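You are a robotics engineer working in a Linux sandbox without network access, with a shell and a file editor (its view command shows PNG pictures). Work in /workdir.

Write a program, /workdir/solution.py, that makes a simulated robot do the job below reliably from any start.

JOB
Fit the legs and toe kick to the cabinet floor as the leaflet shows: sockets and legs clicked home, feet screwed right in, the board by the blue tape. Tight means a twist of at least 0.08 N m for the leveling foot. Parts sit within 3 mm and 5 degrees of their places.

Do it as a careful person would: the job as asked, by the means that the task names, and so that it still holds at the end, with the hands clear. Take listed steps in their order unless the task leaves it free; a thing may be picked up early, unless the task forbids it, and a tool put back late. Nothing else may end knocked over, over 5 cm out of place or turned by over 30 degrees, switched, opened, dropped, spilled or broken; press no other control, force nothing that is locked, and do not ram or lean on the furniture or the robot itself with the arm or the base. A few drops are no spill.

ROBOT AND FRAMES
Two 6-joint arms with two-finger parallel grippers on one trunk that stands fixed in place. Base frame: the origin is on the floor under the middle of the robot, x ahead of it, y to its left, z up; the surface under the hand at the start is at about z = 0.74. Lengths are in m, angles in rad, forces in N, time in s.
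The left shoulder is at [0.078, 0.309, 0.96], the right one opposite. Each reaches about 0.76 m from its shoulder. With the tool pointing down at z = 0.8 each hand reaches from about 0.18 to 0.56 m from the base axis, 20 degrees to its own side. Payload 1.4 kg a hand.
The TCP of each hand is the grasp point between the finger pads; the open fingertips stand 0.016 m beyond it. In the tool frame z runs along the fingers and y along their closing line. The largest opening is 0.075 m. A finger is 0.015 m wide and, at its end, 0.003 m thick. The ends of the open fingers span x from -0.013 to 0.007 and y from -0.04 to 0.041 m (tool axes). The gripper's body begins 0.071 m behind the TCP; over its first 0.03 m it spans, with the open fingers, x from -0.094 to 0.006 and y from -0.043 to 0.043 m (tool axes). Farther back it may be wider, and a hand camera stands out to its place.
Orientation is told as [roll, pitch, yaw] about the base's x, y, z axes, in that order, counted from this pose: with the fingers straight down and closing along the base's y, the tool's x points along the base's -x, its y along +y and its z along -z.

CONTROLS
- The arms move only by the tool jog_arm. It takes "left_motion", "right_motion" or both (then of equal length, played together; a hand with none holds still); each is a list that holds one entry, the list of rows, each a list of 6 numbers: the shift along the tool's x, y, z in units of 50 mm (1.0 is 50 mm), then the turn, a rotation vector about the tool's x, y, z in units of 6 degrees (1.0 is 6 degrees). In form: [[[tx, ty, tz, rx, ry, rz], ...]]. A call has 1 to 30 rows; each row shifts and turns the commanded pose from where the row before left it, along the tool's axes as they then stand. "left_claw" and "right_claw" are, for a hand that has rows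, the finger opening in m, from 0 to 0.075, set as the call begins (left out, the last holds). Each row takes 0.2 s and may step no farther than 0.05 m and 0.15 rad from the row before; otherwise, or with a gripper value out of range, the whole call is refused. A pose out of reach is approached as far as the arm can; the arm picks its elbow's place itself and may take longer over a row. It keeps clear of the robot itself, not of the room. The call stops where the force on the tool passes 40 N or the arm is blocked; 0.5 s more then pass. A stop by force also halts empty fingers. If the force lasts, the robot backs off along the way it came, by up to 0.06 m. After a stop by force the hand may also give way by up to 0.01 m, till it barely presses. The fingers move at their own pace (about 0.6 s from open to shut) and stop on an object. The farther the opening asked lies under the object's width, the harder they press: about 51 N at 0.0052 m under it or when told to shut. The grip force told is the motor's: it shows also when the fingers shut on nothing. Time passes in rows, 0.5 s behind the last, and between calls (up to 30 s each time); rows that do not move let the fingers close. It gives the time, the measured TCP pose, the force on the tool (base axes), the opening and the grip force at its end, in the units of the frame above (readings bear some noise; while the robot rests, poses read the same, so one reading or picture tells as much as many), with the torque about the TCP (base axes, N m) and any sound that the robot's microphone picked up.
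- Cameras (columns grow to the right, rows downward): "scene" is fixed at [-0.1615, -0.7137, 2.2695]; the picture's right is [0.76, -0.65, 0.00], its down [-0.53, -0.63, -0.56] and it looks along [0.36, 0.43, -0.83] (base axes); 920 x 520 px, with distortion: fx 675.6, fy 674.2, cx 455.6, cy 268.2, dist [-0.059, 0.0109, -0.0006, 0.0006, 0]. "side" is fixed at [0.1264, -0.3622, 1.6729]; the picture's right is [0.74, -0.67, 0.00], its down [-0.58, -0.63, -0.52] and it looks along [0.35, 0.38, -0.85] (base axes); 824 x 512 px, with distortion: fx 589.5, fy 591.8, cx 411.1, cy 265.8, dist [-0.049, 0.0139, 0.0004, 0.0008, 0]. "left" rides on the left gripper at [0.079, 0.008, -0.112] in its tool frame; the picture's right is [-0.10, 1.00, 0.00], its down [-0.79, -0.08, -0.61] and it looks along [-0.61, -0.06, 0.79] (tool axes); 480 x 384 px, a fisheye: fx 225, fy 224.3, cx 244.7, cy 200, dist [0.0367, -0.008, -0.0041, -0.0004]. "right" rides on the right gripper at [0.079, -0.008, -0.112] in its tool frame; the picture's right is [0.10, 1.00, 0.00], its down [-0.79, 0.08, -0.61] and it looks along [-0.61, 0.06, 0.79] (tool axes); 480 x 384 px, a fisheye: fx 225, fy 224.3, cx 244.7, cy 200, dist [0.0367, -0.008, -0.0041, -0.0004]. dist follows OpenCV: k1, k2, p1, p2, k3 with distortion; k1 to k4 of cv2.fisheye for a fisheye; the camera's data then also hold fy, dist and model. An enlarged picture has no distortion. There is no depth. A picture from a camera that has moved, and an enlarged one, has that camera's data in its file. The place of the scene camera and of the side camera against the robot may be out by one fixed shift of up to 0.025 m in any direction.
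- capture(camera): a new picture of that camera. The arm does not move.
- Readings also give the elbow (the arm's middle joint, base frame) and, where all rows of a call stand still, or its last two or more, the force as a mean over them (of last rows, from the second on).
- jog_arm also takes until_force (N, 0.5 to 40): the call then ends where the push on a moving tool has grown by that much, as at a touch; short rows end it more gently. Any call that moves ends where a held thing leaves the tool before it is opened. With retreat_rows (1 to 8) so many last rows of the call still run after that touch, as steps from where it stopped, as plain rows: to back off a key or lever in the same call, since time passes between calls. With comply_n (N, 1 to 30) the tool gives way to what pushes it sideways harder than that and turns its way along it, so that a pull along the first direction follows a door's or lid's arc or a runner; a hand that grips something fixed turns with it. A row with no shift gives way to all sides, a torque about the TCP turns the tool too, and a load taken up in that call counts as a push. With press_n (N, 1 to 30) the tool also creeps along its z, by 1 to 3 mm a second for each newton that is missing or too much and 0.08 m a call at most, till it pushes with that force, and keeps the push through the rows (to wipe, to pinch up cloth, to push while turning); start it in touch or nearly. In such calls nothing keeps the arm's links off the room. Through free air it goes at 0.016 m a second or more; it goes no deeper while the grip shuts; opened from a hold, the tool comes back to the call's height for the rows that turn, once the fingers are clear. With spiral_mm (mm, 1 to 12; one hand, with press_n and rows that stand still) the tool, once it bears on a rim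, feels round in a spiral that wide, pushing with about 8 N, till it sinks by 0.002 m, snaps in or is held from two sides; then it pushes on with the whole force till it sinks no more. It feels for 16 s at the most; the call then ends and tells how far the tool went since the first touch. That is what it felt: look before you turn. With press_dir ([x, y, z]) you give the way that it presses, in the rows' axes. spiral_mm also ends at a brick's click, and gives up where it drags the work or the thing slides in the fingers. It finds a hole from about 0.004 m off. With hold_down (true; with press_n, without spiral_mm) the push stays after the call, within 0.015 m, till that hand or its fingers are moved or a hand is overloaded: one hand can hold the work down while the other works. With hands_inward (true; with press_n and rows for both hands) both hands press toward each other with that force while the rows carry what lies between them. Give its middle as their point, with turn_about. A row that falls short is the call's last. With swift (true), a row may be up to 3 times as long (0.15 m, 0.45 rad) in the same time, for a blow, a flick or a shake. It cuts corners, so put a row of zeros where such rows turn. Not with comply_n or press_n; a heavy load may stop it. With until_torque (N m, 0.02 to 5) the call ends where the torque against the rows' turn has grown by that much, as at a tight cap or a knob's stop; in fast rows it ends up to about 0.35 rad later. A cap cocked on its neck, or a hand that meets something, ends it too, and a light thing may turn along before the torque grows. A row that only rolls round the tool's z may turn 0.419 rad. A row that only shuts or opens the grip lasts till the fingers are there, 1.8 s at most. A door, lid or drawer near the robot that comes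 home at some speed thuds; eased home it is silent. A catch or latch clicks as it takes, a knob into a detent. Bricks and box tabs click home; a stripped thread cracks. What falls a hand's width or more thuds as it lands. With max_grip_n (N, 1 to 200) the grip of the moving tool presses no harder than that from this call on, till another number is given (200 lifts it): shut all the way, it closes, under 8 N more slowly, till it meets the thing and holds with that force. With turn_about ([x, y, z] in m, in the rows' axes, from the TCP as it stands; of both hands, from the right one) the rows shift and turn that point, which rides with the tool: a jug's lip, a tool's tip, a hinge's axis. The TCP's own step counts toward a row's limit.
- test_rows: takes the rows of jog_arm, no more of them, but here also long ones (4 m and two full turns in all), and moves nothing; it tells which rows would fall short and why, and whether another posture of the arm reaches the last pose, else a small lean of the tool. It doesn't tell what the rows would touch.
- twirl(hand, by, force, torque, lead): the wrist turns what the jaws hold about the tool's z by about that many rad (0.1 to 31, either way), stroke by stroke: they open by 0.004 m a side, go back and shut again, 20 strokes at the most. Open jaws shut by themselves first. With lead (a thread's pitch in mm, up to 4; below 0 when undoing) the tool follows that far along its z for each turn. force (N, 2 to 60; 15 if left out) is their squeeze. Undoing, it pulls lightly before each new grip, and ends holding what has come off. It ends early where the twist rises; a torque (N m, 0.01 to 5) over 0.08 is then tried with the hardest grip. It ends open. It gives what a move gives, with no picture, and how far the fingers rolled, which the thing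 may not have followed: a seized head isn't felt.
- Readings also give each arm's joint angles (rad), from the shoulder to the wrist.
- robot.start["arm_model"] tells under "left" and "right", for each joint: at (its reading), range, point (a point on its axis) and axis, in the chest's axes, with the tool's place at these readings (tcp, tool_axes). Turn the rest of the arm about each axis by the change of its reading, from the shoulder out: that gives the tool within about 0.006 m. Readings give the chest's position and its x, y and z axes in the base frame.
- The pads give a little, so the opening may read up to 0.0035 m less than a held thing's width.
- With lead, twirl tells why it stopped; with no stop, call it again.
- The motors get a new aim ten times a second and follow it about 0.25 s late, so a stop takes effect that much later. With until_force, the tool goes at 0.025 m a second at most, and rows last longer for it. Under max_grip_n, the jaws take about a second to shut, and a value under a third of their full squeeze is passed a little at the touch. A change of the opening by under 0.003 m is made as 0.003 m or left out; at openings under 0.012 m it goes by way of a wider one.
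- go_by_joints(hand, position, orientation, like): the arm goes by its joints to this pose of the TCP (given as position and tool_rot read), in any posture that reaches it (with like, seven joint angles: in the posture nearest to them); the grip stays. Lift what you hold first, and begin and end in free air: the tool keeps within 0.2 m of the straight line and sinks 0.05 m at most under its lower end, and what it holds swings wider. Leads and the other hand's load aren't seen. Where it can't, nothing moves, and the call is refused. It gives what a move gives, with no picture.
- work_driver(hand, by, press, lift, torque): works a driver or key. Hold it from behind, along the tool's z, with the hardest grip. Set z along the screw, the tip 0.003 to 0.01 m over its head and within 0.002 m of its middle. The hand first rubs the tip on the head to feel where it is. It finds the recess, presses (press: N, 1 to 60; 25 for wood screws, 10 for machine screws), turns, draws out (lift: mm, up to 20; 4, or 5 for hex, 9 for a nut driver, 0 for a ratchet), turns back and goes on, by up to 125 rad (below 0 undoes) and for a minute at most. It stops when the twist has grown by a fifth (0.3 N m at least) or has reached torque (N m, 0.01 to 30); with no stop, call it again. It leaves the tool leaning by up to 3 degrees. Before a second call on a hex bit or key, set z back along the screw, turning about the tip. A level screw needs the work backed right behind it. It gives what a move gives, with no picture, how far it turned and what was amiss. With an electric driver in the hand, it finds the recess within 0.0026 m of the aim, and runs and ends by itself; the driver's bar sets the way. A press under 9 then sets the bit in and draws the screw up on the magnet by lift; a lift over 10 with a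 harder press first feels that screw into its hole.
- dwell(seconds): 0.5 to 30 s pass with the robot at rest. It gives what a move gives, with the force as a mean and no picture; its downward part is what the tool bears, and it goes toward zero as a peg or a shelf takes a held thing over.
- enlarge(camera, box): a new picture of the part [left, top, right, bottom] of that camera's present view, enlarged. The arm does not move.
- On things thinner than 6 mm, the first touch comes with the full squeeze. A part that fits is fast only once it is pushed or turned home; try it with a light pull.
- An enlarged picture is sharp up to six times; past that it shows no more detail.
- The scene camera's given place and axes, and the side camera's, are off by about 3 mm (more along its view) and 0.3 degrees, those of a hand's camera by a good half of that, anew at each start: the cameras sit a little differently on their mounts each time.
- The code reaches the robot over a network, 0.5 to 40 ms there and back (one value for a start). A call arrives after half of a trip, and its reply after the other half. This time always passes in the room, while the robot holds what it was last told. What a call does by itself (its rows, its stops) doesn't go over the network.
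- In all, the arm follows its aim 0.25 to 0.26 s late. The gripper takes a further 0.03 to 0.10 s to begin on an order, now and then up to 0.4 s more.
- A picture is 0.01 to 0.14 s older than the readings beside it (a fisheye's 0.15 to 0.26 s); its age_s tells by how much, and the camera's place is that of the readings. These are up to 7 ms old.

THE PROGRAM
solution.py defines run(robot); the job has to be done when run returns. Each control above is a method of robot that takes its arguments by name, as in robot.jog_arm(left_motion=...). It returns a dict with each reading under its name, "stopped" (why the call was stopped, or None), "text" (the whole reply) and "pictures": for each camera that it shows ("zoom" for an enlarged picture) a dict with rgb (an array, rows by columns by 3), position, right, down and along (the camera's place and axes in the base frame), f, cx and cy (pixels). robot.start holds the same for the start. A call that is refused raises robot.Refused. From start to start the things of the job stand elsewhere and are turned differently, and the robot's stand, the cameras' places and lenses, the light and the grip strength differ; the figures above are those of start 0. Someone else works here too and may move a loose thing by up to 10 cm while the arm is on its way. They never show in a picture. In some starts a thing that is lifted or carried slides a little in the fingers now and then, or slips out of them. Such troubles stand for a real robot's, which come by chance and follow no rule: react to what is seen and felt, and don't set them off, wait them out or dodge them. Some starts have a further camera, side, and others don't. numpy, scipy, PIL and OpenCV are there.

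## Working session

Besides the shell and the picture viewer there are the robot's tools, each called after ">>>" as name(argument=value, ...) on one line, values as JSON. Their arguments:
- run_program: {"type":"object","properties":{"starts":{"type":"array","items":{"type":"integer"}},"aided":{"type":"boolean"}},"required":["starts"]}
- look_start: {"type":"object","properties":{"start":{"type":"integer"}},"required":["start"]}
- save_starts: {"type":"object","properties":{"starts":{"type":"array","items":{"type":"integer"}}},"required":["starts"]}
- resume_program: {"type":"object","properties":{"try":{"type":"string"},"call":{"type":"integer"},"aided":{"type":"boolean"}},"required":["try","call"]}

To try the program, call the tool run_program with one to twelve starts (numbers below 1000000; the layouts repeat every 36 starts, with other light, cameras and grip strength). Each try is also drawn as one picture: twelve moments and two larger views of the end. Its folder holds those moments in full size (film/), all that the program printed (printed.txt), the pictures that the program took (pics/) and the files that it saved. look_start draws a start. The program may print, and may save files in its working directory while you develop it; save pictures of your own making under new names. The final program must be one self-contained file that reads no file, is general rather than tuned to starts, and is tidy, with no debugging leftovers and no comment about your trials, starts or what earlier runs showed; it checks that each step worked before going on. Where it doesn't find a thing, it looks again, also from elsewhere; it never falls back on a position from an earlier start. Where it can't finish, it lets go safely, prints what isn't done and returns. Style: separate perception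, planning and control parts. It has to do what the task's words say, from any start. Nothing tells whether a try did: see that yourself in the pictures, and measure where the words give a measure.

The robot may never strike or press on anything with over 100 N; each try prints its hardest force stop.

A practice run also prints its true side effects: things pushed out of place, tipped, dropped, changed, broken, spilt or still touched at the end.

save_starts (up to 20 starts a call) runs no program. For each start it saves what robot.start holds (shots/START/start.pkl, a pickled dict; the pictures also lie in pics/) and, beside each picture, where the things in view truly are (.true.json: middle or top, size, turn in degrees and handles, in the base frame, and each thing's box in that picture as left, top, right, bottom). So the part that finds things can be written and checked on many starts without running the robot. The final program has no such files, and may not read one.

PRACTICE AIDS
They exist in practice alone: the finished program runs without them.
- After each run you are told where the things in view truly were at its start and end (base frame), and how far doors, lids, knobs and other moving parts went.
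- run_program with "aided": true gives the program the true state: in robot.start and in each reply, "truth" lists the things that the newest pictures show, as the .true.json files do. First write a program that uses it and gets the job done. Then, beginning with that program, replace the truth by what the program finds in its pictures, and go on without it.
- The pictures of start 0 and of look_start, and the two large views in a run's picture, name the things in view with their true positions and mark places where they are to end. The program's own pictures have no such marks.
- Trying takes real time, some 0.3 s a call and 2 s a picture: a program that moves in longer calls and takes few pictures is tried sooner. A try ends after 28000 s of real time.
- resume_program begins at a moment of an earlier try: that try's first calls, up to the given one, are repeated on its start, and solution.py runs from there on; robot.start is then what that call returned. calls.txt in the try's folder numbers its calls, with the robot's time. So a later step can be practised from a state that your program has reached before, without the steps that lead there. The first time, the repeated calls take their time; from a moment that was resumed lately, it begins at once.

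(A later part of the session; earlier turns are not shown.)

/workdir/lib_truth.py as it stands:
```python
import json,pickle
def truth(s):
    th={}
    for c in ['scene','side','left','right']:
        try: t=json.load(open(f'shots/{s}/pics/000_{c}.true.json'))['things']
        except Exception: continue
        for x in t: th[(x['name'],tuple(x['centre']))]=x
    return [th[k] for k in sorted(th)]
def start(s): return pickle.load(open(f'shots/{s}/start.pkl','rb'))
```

```bash
cd /workdir; ls -lt dev_*.py | head -12; ls runs | tail -60 | tr '\n' ' '; echo; cat dev_b.py; cat dev_x.py; for b in 11 12 13 14 15; do echo "== $b"; grep -n -i -e "outward" -e "outer" src_bak$b/f_fit.py | cut -c1-170; done
```

```text
-rw-r--r-- 1 agent agent 10718 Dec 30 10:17 dev_main.py
-rw-r--r-- 1 agent agent   465 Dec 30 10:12 dev_1.py
-rw-r--r-- 1 agent agent  1547 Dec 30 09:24 dev_y.py
-rw-r--r-- 1 agent agent  1148 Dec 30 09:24 dev_x.py
-rw-r--r-- 1 agent agent  1288 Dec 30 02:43 dev_k.py
-rw-r--r-- 1 agent agent     0 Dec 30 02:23 dev_f.py
-rw-r--r-- 1 agent agent  3802 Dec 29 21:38 dev_c.py
-rw-r--r-- 1 agent agent   865 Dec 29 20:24 dev_b.py
-rw-r--r-- 1 agent agent  8442 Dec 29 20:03 dev_lean.py
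-rw-r--r-- 1 agent agent  1109 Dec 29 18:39 dev_head.py
-rw-r--r-- 1 agent agent  1026 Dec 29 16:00 dev_s.py
-rw-r--r-- 1 agent agent   399 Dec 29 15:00 dev_r.py
044_start51 044_start54 044_start64 045_start11 046_start28 047_start10 048_start10 049_start10 050_start10 051_start10 052_start100 052_start72 052_start77 052_start79 052_start80 052_start82 052_start84 052_start87 052_start89 052_start90 052_start91 052_start93 053_start87 054_start87 055_start87 056_start87 057_start108 057_start129 057_start136 057_start43 057_start59 057_start60 058_start110 058_start113 058_start115 058_start116 058_start125 058_start144 058_start165 058_start172 058_start48 058_start55 058_start71 058_start95 059_start55 060_start55 061_start55 062_start55 063_start181 063_start183 063_start187 063_start190 063_start191 063_start195 063_start197 063_start198 063_start202 063_start204 063_start207 063_start209 
@guarded
def run(robot):
    job=setup(robot);G['cap']=1100
    try:
        if job.persist(job.prepare):
            for t in job.world.loose: log(brief(t),t.ends_known)
            log('panel',mm(place_of(job.world.panel.pose)),'%.1f'%(yaw_of(job.world.panel.pose)/DEG),[mm(a.linkage.errors[8:11]) for a in job.arms],len([t for t in job.world.fixtures if t.shape is LEAFLET]))
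            G['verbose']=1;checkpoint(job,'room');job.TRIES=4
            globals()['CLIP_LEAD']=0.0
            if job.persist(job.make_room) and all(job.persist(job.fit,sh,h) for sh in(SOCKET,CLIP) for h in CLIP_HOLES):
                W=job.world
                for sh in (LEG,FOOT):
                    for h in HOLES: W.fitted[sh,h]=Thing(sh,W.home(sh,h))
                job.persist(job.fit_board)
        if not job.persist(job.withdraw): job.give_up()
    finally: finish(job)
RESUME=[]
for s_ in (55,116,144,172,113,95,71):
    for l_ in open('/workdir/runs/058_start%d/log.txt'%s_):
        if 'CHECKPOINT board' in l_: RESUME.append(('058_start%d'%s_,int(l_.split()[0]),float(l_.split()[1])));break
FLEX=False
def tb(job,cam=None):
    if cam: G['spy'].capture(camera=cam)
    T=G['spy'].truth;T=T['things'] if isinstance(T,dict) else T
    return '/'.join('%d'%t['tilt'] for t in T if t['name'] in('toe kick board','toe kick clip'))
def STEP(job):
    G['verbose']=0;job.TRIES=1
    f5=Clamp.go
    def go(s,*a,**k):
        f5(s,*a,**k)
        if sys._getframe(1).f_code.co_name=='square_clips' and G.get('det',0)<12:
            G['det']=G.get('det',0)+1;G['spy'].capture(camera='side' if 'side' in G['spy'].start['pictures'] else 'scene')
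            log('TRUE',[a.force.round(0) for a in s.inwards],tru(job,None),*[tru(job,h,('toe kick clip','leveling foot')).replace('T:','') for h in CLIP_HOLES])
    Clamp.go=go
    job.persist(job.fit_board)
    b=job.world.fitted.get((BOARD,None))
    if b:
        for touches in job.planner.ring_touches(): job.fitter.square_clips(touches)
        job.scout.inspect_board(b)
== 11
301:        outward, point = move.thing.pose[:3, 1] * np.sign(skew), apply(inverse(pinch), 76 * MM * UP)
306:            way.append(self.planner.above(arm, shift(*-76 * MM * lean * outward) @ start, rise))
307:            arm.bear(way[-1:], [relief * outward + (BOARD_WEIGHT + 0.3 * relief) * (rise > 0) * UP], point, [arm.lag])
312:            relief = np.clip(relief + WRIST_STIFFNESS * (apply(way[-1], point) - apply(arm.pose, point)) @ outward, 0, force / 2)
315:                way.append(self.planner.above(arm, shift(*-(76 * MM * abs(skew) + 0.3 * (rise - 36 * MM)) * outward) @ start, rise))
354:        outward, home = home[:3, 1], home @ turn("x", -tilt * DEG)
357:            nudge.to(home @ shift(0, far * MM, height * MM), pull * outward - down * UP)
358:        nudge.rest(last * outward - BOARD_WEIGHT * UP)
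370:        outward = self.world.panel.pose[:3, 1]
374:                arm.bear(shift(0, 0, -np.array(depths) * MM) @ place, [push * (outward - down * UP)] * len(depths), FINGERTIP, [arm.lag] * len(depths))
378:            arm.bear([shift(*-back * outward - 1 * MM * UP) @ start for back in np.array([3, 6, 10, 15]) * MM], np.zeros((4, 3)), FINGERTIP, [arm.lag] * 4)
== 12
348:        outward, home = home[:3, 1], home @ shift(along, 0, 0) @ turn("x", -1 * DEG)
351:            nudge.to(home @ shift(0, 1.6 * MM, height * MM), 2.5 * outward - down * UP)
365:        outward = self.world.panel.pose[:3, 1]
369:                arm.bear(poses, [push * (outward - down * UP)] * len(poses), FINGERTIP, [arm.lag] * len(poses))
371:            poses = [shift(*-back * MM * outward - 1 * MM * UP) @ arm.pose for back in (3, 6, 10, 15)]
374:            arm.steer(self.planner.above(arm, shift(*-8 * MM * outward) @ arm.pose, 20 * MM), step=6 * MM)
== 13
348:        outward, home = home[:3, 1], home @ shift(along, 0, 0) @ turn("x", -1 * DEG)
351:            nudge.to(home @ shift(0, 1.6 * MM, height * MM), 2.5 * outward - down * UP)
365:        outward = self.world.panel.pose[:3, 1]
369:                arm.bear(poses, [push * (outward - down * UP)] * len(poses), FINGERTIP, [arm.lag] * len(poses))
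371:            poses = [shift(*-back * MM * outward - 1 * MM * UP) @ arm.pose for back in (3, 6, 10, 15)]
374:            arm.steer(self.planner.above(arm, shift(*-8 * MM * outward) @ arm.pose, 20 * MM), step=6 * MM)
== 14
364:        outward, home = home[:3, 1], home @ shift(along, 0, 0) @ turn("x", -1 * DEG)
367:            nudge.to(home @ shift(0, 1.6 * MM, height * MM), 2.5 * outward - down * UP)
381:        outward = self.world.panel.pose[:3, 1]
385:                arm.bear(poses, [push * (outward - down * UP)] * len(poses), FINGERTIP, [arm.lag] * len(poses))
387:            poses = [shift(*-back * MM * outward - 1 * MM * UP) @ arm.pose for back in (3, 6, 10, 15)]
390:            arm.steer(self.planner.above(arm, shift(*-8 * MM * outward) @ arm.pose, 20 * MM), step=6 * MM)
== 15
377:        outward = self.world.panel.pose[:3, 1]
378:        clamp = Clamp({arm: outward for arm, _ in touches})
380:            clamp.go((ahead * outward - depth * UP) * MM, push, -weight)
382:            arm.steer(self.planner.above(arm, shift(*-8 * MM * outward) @ arm.pose, 20 * MM), step=6 * MM)
```

```bash
cd /workdir; pgrep -af mock.py; cat /tmp/ma.txt | tail -40; echo; cat /tmp/mb.txt | tail -40
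```

```text
0 fit 15 n634 t1412 Pulll15/19 RAKE-legl40/80 RAKE-footr54/80 Bl x-0 p10 sk24 ln1 Bdraw Bl x0 p10 sk12 ln1 Bsqlr 83s
2 fit 15 n567 t1236 Bl x0 p20 sk2 ln0 Bsqlr 64s
4 fit 15 n569 t1258 Bl x1 p10 sk0 ln0 Bsqlr 72s
6 fit 15 n574 t1279 Bl x-1 p0 sk0 ln0 Bsqlr 81s
8 fit 15 n625 t1388 Bl x-1 p20 sk16 ln1 Pulll10/26 Bdraw Bl x0 p10 sk8 ln0 Bsqlr 69s
10 fit 15 n638 t1426 Pulll30/38 Bl x-32 p20 sk28 ln3 Bdraw Bl x-61 p20 sk14 ln2 Bsqlr 79s
12 fit 15 n638 t1418 Bl x0 p10 sk12 ln1 Pulll15/12 Bdraw Bl x1 p10 sk4 ln0 Bsqlr 89s
14 fit 15 n551 t1200 Bl x1 p0 sk0 ln0 Bsqlr 43s
16 fit 15 n607 t1325 Bl x-30 p10 sk12 ln0 Bsqlr 121s
18 fit 14 n636 t1398 Pulll35/38 RAKE-legl40/80 Bdraw <<Setback: the board could not be taken.>> Bdraw <<Setback: the board could not be taken.>> Bdraw <<Setback: the board could not be taken.>> 89s
20 fit 15 n645 t1420 Bl x-0 p10 sk16 ln1 Pulll10/21 Bdraw Bl x1 p10 sk6 ln0 Bsqlr 76s
22 fit 15 n611 t1348 Bl x-30 p10 sk14 ln0 Bdraw Bl x0 p20 sk2 ln0 Bsqlr 66s
24 fit 15 n650 t1453 Br x65 p40 sk16 ln1 Pulll25/15 Bdraw Br x33 p40 sk10 ln0 Bsqlr 138s
26 fit 15 n569 t1244 Bl x-1 p10 sk0 ln0 Bsqlr 95s
28 fit 15 n677 t1486 Pulll20/31 RAKE-clipr48/80 RAKE-clipr60/55 RAKE-clipr48/80 RAKE-clipr40/55 Bl x-2 p20 sk26 ln1 Bdraw Bl x-1 p20 sk14 ln1 Bsqlr 232s
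30 fit 15 n579 t1264 Bl x1 p10 sk0 ln0 Bsqlr 99s
32 fit 15 n580 t1270 Bl x1 p0 sk6 ln0 Bsqlr 86s
34 fit 15 n568 t1235 Bl x1 p0 sk2 ln0 Bsqlr 97s

1 fit 15 n603 t1308 Bl x1 p10 sk0 ln0 Bsqlr 111s
3 fit 15 n594 t1301 Bl x-30 p20 sk8 ln0 Bsqlr 109s
5 fit 15 n715 t1568 Pulll15/16 RAKE-clipr48/80 RAKE-footr66/35 RAKE-footr54/80 Bl x-30 p10 sk24 ln1 Bdraw Bl x-1 p20 sk12 ln1 Bsqlr 152s
7 fit 15 n611 t1321 RAKE-clipl48/55 RAKE-clipl40/35 Bl x1 p0 sk0 ln0 Bsql Bsql 125s
9 fit 15 n566 t1226 Bl x-0 p20 sk8 ln0 Bsqlr 80s
11 fit 15 n588 t1270 RAKE-legl40/35 Bl x1 p0 sk4 ln0 Bsqlr 111s
13 fit 15 n606 t1318 Bl x-30 p10 sk14 ln0 Bsqlr 120s
15 fit 15 n614 t1363 Pulll20/38 Bl x-0 p10 sk24 ln2 Bdraw Bl x-1 p20 sk12 ln1 Bsqlr 60s
17 fit 15 n562 t1242 Bl x-1 p0 sk0 ln0 Bsql Bsql 42s
19 fit 15 n599 t1316 Bl x-32 p20 sk20 ln0 Bdraw Bl x-0 p20 sk10 ln0 Bsqlr 52s
21 fit 15 n681 t1496 Pulll30/38 RAKE-clipr54/35 RAKE-clipr48/80 RAKE-clipr40/55 Br x37 p40 sk34 ln1 Bdraw Br x36 p40 sk22 ln1 Bsqlr 177s
23 fit 15 n644 t1434 Pulll15/31 RAKE-legl60/80 Bl x-1 p10 sk30 ln1 Bdraw Bl x-0 p10 sk20 ln1 Bsqlr 125s
25 fit 15 n578 t1259 Bl x1 p0 sk0 ln0 Bsqlr 92s
27 fit 15 n640 t1449 Pullr35/38 Br x62 p20 sk34 ln3 Bdraw Br x62 p20 sk22 ln3 Bsqlr 98s
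29 fit 15 n606 t1330 Bl x-0 p10 sk16 ln0 Bdraw Bl x1 p10 sk6 ln0 Bsqlr 103s
31 fit 15 n594 t1294 Bl x-29 p10 sk6 ln0 Bsqlr 126s
33 fit 15 n589 t1285 Bl x-1 p20 sk14 ln0 Bsqlr 126s
35 fit 15 n607 t1355 RAKE-legl40/80 Bl x-32 p20 sk22 ln1 Pulll20/29 Bdraw Bl x-1 p20 sk14 ln0 Bsqlr 100s
```

```bash
cd /workdir; cat dv.sh; cat dev_1.py; cat dev_main.py; cat mk.sh
```

```text
#!/bin/bash
cd /workdir; ./mk.sh; cat sol.py dev_head.py dev_main.py $1 > solution.py; python -c "import solution"
@guarded
def run(robot):
    job=setup(robot)
    try:
        if job.persist(job.prepare):
            for t in job.world.loose: log(brief(t),t.ends_known)
            log('panel',mm(place_of(job.world.panel.pose)),'%.1f'%(yaw_of(job.world.panel.pose)/DEG))
            G['verbose']=1;checkpoint(job,'room')
            if job.persist(job.make_room): job.work()
        if not job.persist(job.withdraw): job.give_up()
        job.report()
    finally: finish(job)

import io,functools,os
LOG=open('log.txt','w');G={}
def log(*a):
    s=G.get('spy');print('%4d %6.1f'%((s.n,s.clock) if s else (0,0)),*a,file=LOG,flush=True)
def mm(v): return '['+' '.join('%.1f'%x for x in np.ravel(v)/MM)+']'
def dg(v): return '['+' '.join('%.1f'%x for x in np.ravel(v)/DEG)+']'
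def tw(a,b): t=twist_between(a,b);return mm(t[:3])+dg(t[3:])
def brief(x):
    if isinstance(x,Arm): return x.side
    if isinstance(x,Shape): return x.name
    if isinstance(x,Thing): return '%s@%s/%.0f'%(x.shape.name,mm(x.middle),lean_of(x.pose)/DEG)
    if isinstance(x,Move): return '%s %s c%.1f lean%.0f al%.0f %s'%(x.arm.side,brief(x.thing),x.cost,np.arccos(-(x.thing.pose@x.grasp)[2,2].clip(-1,1))/DEG,np.arccos(-x.grasp[2,2].clip(-1,1))/DEG,'final' if x.final else 'stage'+mm(place_of(x.goal)))
    if isinstance(x,(str,int,bool)): return str(x)
    if isinstance(x,float): return '%.4f'%x
    return ''
def trace(cls,name,after=None,before=True):
    f=getattr(cls,name)
    @functools.wraps(f)
    def g(self,*a,**k):
        if before: log(name,*[b for b in map(brief,a) if b])
        r=f(self,*a,**k)
        if after:
            t=after(self,r,*a)
            if t: log('   ',name,'>',t)
        return r
    setattr(cls,name,g)
SHAPES={s.name:s for s in (FITTED_CLIP,CLIP_RING,CLIP_CHANNEL,PANEL,SOCKET,LEG,FOOT,CLIP,BOARD,LEAFLET,RACK,ROBOT_BEAM,HAND,LINK)}
class Pk(pickle.Pickler):
    def persistent_id(s,o):
        if isinstance(o,Shape): return o.name
        if isinstance(o,Spy): return 'spy'
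        if isinstance(o,View) : return 'view'
class Up(pickle.Unpickler):
    def persistent_load(s,i): return G['spy'] if i=='spy' else None if i=='view' else SHAPES[i]
    def find_class(s,m,n): return globals()[n] if n in globals() and m.split('.')[0] not in('numpy','builtins') else super().find_class(m,n)
def state(job):
    return dict(world=job.world.__dict__,arms=[{**a.__dict__,'linkage':a.linkage.errors} for a in job.arms])
def flat(o):
    if isinstance(o,(Thing,Load)):
        if id(o) not in flat.seen: flat.seen[id(o)]=('OBJ',type(o).__name__,id(o),{k:flat(v) for k,v in o.__dict__.items()})
        return flat.seen[id(o)]
    if isinstance(o,Shape): return ('SHAPE',o.name)
    if isinstance(o,(Spy,View)): return None
    if isinstance(o,dict): return ('DICT',[(flat(k),flat(v)) for k,v in o.items()])
    if isinstance(o,list): return [flat(v) for v in o]
    if isinstance(o,tuple): return ('TUP',[flat(v) for v in o])
    return o
def unflat(o,seen):
    if isinstance(o,list): return [unflat(v,seen) for v in o]
    if not isinstance(o,tuple): return o
    if o[0]=='SHAPE': return SHAPES[o[1]]
    if o[0]=='DICT': return {unflat(k,seen):unflat(v,seen) for k,v in o[1]}
    if o[0]=='TUP': return tuple(unflat(v,seen) for v in o[1])
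    if o[2] not in seen: seen[o[2]]=globals()[o[1]](**{k:unflat(v,seen) for k,v in o[3].items()})
    return seen[o[2]]
STATES={};CALLS=[]
def checkpoint(job,tag=''):
    flat.seen={};STATES[G['spy'].n]=pickle.dumps(flat(state(job)));pickle.dump(STATES,open('states.pkl','wb'));log('CHECKPOINT',tag)
def restore(job,folder,n):
    st=unflat(pickle.loads(pickle.load(open(folder+'/states.pkl','rb'))[n]),{})
    job.world.__dict__.update(st['world'])
    if job.world.panel_origin is None and job.world.panel:
        first=unflat(pickle.loads(sorted(pickle.load(open(folder+'/states.pkl','rb')).items())[0][1]),{});job.world.panel_origin=place_of(first['world']['panel'].pose)
    for a,d in zip(job.arms,st['arms']):
        a.linkage.errors=d['linkage']
        for k in d:
            if k not in('robot','linkage','lens'): setattr(a,k,d[k])
_cap=Spy.__getattr__
def _spy(s,name):
    g=_cap(s,name)
    def h(**k):
        r=g(**k)
        if name in('capture','enlarge'): s.cam=k['camera']
        elif r.get('stopped') or r.get('heard'): log('      !',str(r.get('stopped'))[15:75],'|',r.get('heard'),[r.get(h+'_force') for h in('left','right') if h+'_motion' in k] if r.get('heard') else '')
        if name=='jog_arm' and 'job' in G:
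            a=[a for a in G['job'].arms if a.side+'_motion' in k][0];CALLS.append((s.n,a.side,a.aim,k,{x:y for x,y in r.items() if x.startswith(a.side) or x in('stopped','heard')},sys._getframe(4).f_code.co_name))
        return r
    return h
Spy.__getattr__=_spy
def pic(): return '#%d'%(G['spy'].npic+G.get('pic0',0))
VIEWS=[]
_locate=locate
_vi=View.__init__
def _vinit(s,*a): _vi(s,*a);s.pic=G['spy'].npic+G.get('pic0',0) if 'spy' in G else 0
View.__init__=_vinit
def locate(looks,shape,guess,cov):
  s=_locate(looks,shape,guess,cov)
  if G.get('verbose'):
        log('      see',*['#%d'%v.pic for v in looks],shape.name,'m%.2f d%.2f v%.2f'%(s.match,s.detail,s.in_view),tw(guess@shift(*shape.middle),s.pose@shift(*shape.middle)))
        for view,others in looks.items(): VIEWS.append(dict(n=G['spy'].n,pic=view.pic,cam=view.pose.copy(),side='left' if view.linkage.sense<0 else 'right',errors=view.linkage.errors.copy(),mount=view.mount,width=[a.width for a in G['job'].arms if a.linkage is view.linkage][0],shape=shape.name,guess=guess.copy(),cov=cov,pose=s.pose.copy(),others=[(o.shape.name,o.pose.copy()) for o in others]))
  return s
_print=print
def print(*a,**k):
    if 'file' not in k: log('PRINT',*a)
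    _print(*a,**k)
def tru(job,hole,names=('leveling foot','cabinet leg','leg socket','toe kick clip')):
    T=G['spy'].truth
    if not T: return ''
    T=T['things'] if isinstance(T,dict) else T
    f=[t for t in T if t['name']=='cabinet floor']
    if f: G['tp']=f[0]
    f=G.get('tp')
    if not f: return ''
    P=shift(*f['centre'][:2],PANEL_Z)@turn('z',f['yaw']*DEG);out=[]
    for t in T:
        p=apply(inverse(P),np.array(t['centre']))/MM
        if hole is None:
            if t['name']=='toe kick board': out.append('board%s t%s y%.0f'%(mm(p*MM),t['tilt'],wrap((t['yaw']-f['yaw'])*DEG)/DEG))
        elif t['name'] in names and np.hypot(*(p[:2]-HOLES[hole]))<25:
            out.append('%s(%.0f %.0f %.0f t%s y%.0f)'%(t['name'].split()[-1],*(p[:2]-HOLES[hole]),p[2],t['tilt'],wrap((t['yaw']-f['yaw'])*DEG)/DEG))
    return ' T:'+' '.join(out)
def true_seat(arm):
    T=G['spy'].truth
    if not T or not arm.load: return ''
    T=T['things'] if isinstance(T,dict) else T
    th=arm.load.thing;c=[t for t in T if t['name'].split()[-1]==th.shape.name]
    if not c: return ''
    t=min(c,key=lambda t:np.linalg.norm(t['centre']-th.middle))
    return ' T%s t%s/%.0f'%(mm(t['centre']-th.middle),t['tilt'],lean_of(th.pose)/DEG)
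def setup(robot):
    spy=G['spy']=Spy(robot);job=G['job']=Job(spy)
    for n in('take','press_again','set_down','rake','pull_panel','insert','screw','let_go','back_off','put_aside','take_board','insert_board','draw_board','square_clips','regrip_board','tighten_with_clip','straighten','lift_off'):
        if hasattr(Fitter,n): trace(Fitter,n)
    trace(Fitter,'stroke',lambda s,r,c,hole,*a:'%.0f tw %.2f add %.2f'%(s.world.turned[hole]/DEG,c.twists[-1],c.added_twist),False)
    trace(Fitter,'foot_height',lambda s,r,arm,hole,*a:'h %.1f off%s'%(r/MM,mm(apply(inverse(s.world.home(FOOT,hole)),s.world.fitted[FOOT,hole].middle)[:2]))+tru(job,hole),False)
    trace(Fitter,'leave',None)
    trace(Scout,'height_of_fitted',lambda s,r,arm,shape,hole,*a:'' if shape is FOOT else 'h %s'%(r and round(r/MM,1))+tru(job,hole),False)
    trace(Arm,'unwind')
    trace(Crank,'miss',lambda s,r,*a:'@%.0f '%(s.angle/DEG)+mm(r[:3])+dg(r[3:]),False)
    trace(Crank,'swing',lambda s,r,*a:s.push and '@%.0f F%s T%s'%(s.angle/DEG,s.arm.force.round(0),s.arm.torque),False)
    def after_go(s,r,depth,force=0,*a):
        t='%.1f/%.0fN%s d %.1f off%s F%s T%s'%(depth/MM,force,' wig' if a else '',s.depth/MM,tw(shift(*s.depth*s.down)@s.start@shift(*s.point),s.arm.pose@shift(*s.point)),s.arm.force.round(0),s.arm.torque)
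        if G.get('flex') and force>=10:
            v=s.arm.view();W=job.world;g=W.panel.pose;x=_locate({v:job.scout.in_the_way(s.arm)},PANEL,g,camera_doubt(v,place_of(g),5,1.5))
            true=g@inverse(x.pose)@s.arm.linkage.true_pose(s.arm.joints);t+=' cam'+tw(s.arm.pose,true)
            G.setdefault('FLEX',[]).append((s.arm.side,s.arm.linkage.errors.copy(),s.arm.joints,true,s.arm.force,s.arm.torque,force,x.match,s.point));pickle.dump(G['FLEX'],open('flex.pkl','wb'))
        return t
    trace(Plunge,'go',after_go,False)
    trace(Fitter,'close_in',lambda s,r,arm,th,g,*a:tw(th.pose@g,arm.pose),False)
    trace(Scout,'gauge',lambda s,r,arm,hole,*a:tw(spun_like(r,arm.load.thing.pose) if arm.load.thing.shape.round else r,arm.load.thing.pose)+' rl%.1f'%(lean_of(r,s.world.panel.pose)/DEG)+tru(job,hole),False)
    f4=Scout.sight_load
    def sight_load(s,arm,margin,*a):
        old=arm.load.seat.copy();r=f4(s,arm,margin,*a);mid=shift(*arm.load.thing.shape.middle)
        if not r or np.abs(old-arm.load.seat).max()>1e-6: log('   seat',margin,r,tw(old@mid,arm.load.seat@mid),true_seat(arm))
        return r
    Scout.sight_load=sight_load
    trace(Scout,'check_panel',lambda s,r:mm(place_of(s.world.panel.pose))+'%.1f'%(yaw_of(s.world.panel.pose)/DEG),False)
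    trace(Arm,'grip',lambda s,r,*a:'w %.1f'%(s.width/MM),False)
    for n in('find_missing','learn_ends','find_board','find_panel','check_panel'): trace(Scout,n,lambda s,r,*a:'',n!='learn_ends')
    f=Job.bring
    def bring(self,shape,hole,*a):
        checkpoint(self,'%s %s'%(shape.name,hole));return f(self,shape,hole,*a)
    Job.bring=bring
    trace(Scout,'clip_turn',lambda s,r,w,hole:('None' if r is None else '%.1f'%(r/DEG))+' @%.0f'%(s.world.turned[hole]/DEG)+tru(job,hole,('toe kick clip','leveling foot')),False)
    trace(Scout,'post_watcher',lambda s,r,arm,p,*a:mm(apply(inverse(s.world.panel.pose),place_of(r.pose@r.mount))),False)
    trace(Scout,'gauge_left_board',lambda s,r,*a:('None' if r is None else mm(r[:3])+dg(r[3:]))+tru(job,None),False)
    trace(Clamp,'go',lambda s,r,*a:'%s %s'%(mm(s.state[:3]),[(mm(place_of(a.pose)-place_of(s.starts[a])),round(a.width/MM,1)) for a in s.inwards]),False)
    trace(Scout,'gauge_held_board',lambda s,r,arm,*w:tw(np.eye(4),inverse(r)@arm.load.thing.pose)+' F'+str(arm.force.round(0))+tru(job,None),False)
    def after_fb(s,r,*a):
        return tw(np.eye(4),inverse(s.world.panel.pose)@r.pose)+tru(job,None)
    trace(Scout,'find_board',after_fb,False)
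    f3=Job.fit_board
    def fit_board(self,*a): checkpoint(job,'board');return f3(self,*a)
    Job.fit_board=fit_board
    f2=Fitter.screw
    def screw(self,*a): checkpoint(job,'screw');return f2(self,*a)
    Fitter.screw=screw
    return job
def finish(job):
    checkpoint(job,'end');pickle.dump(VIEWS,open('views.pkl','wb'));pickle.dump(CALLS,open('calls.pkl','wb'))
    _print('t %.0f n %d fitted %d'%(G['spy'].clock,G['spy'].n,len(job.world.fitted)))
#!/bin/bash
cd /workdir; cat src/[a-g]_*.py > sol.py
```

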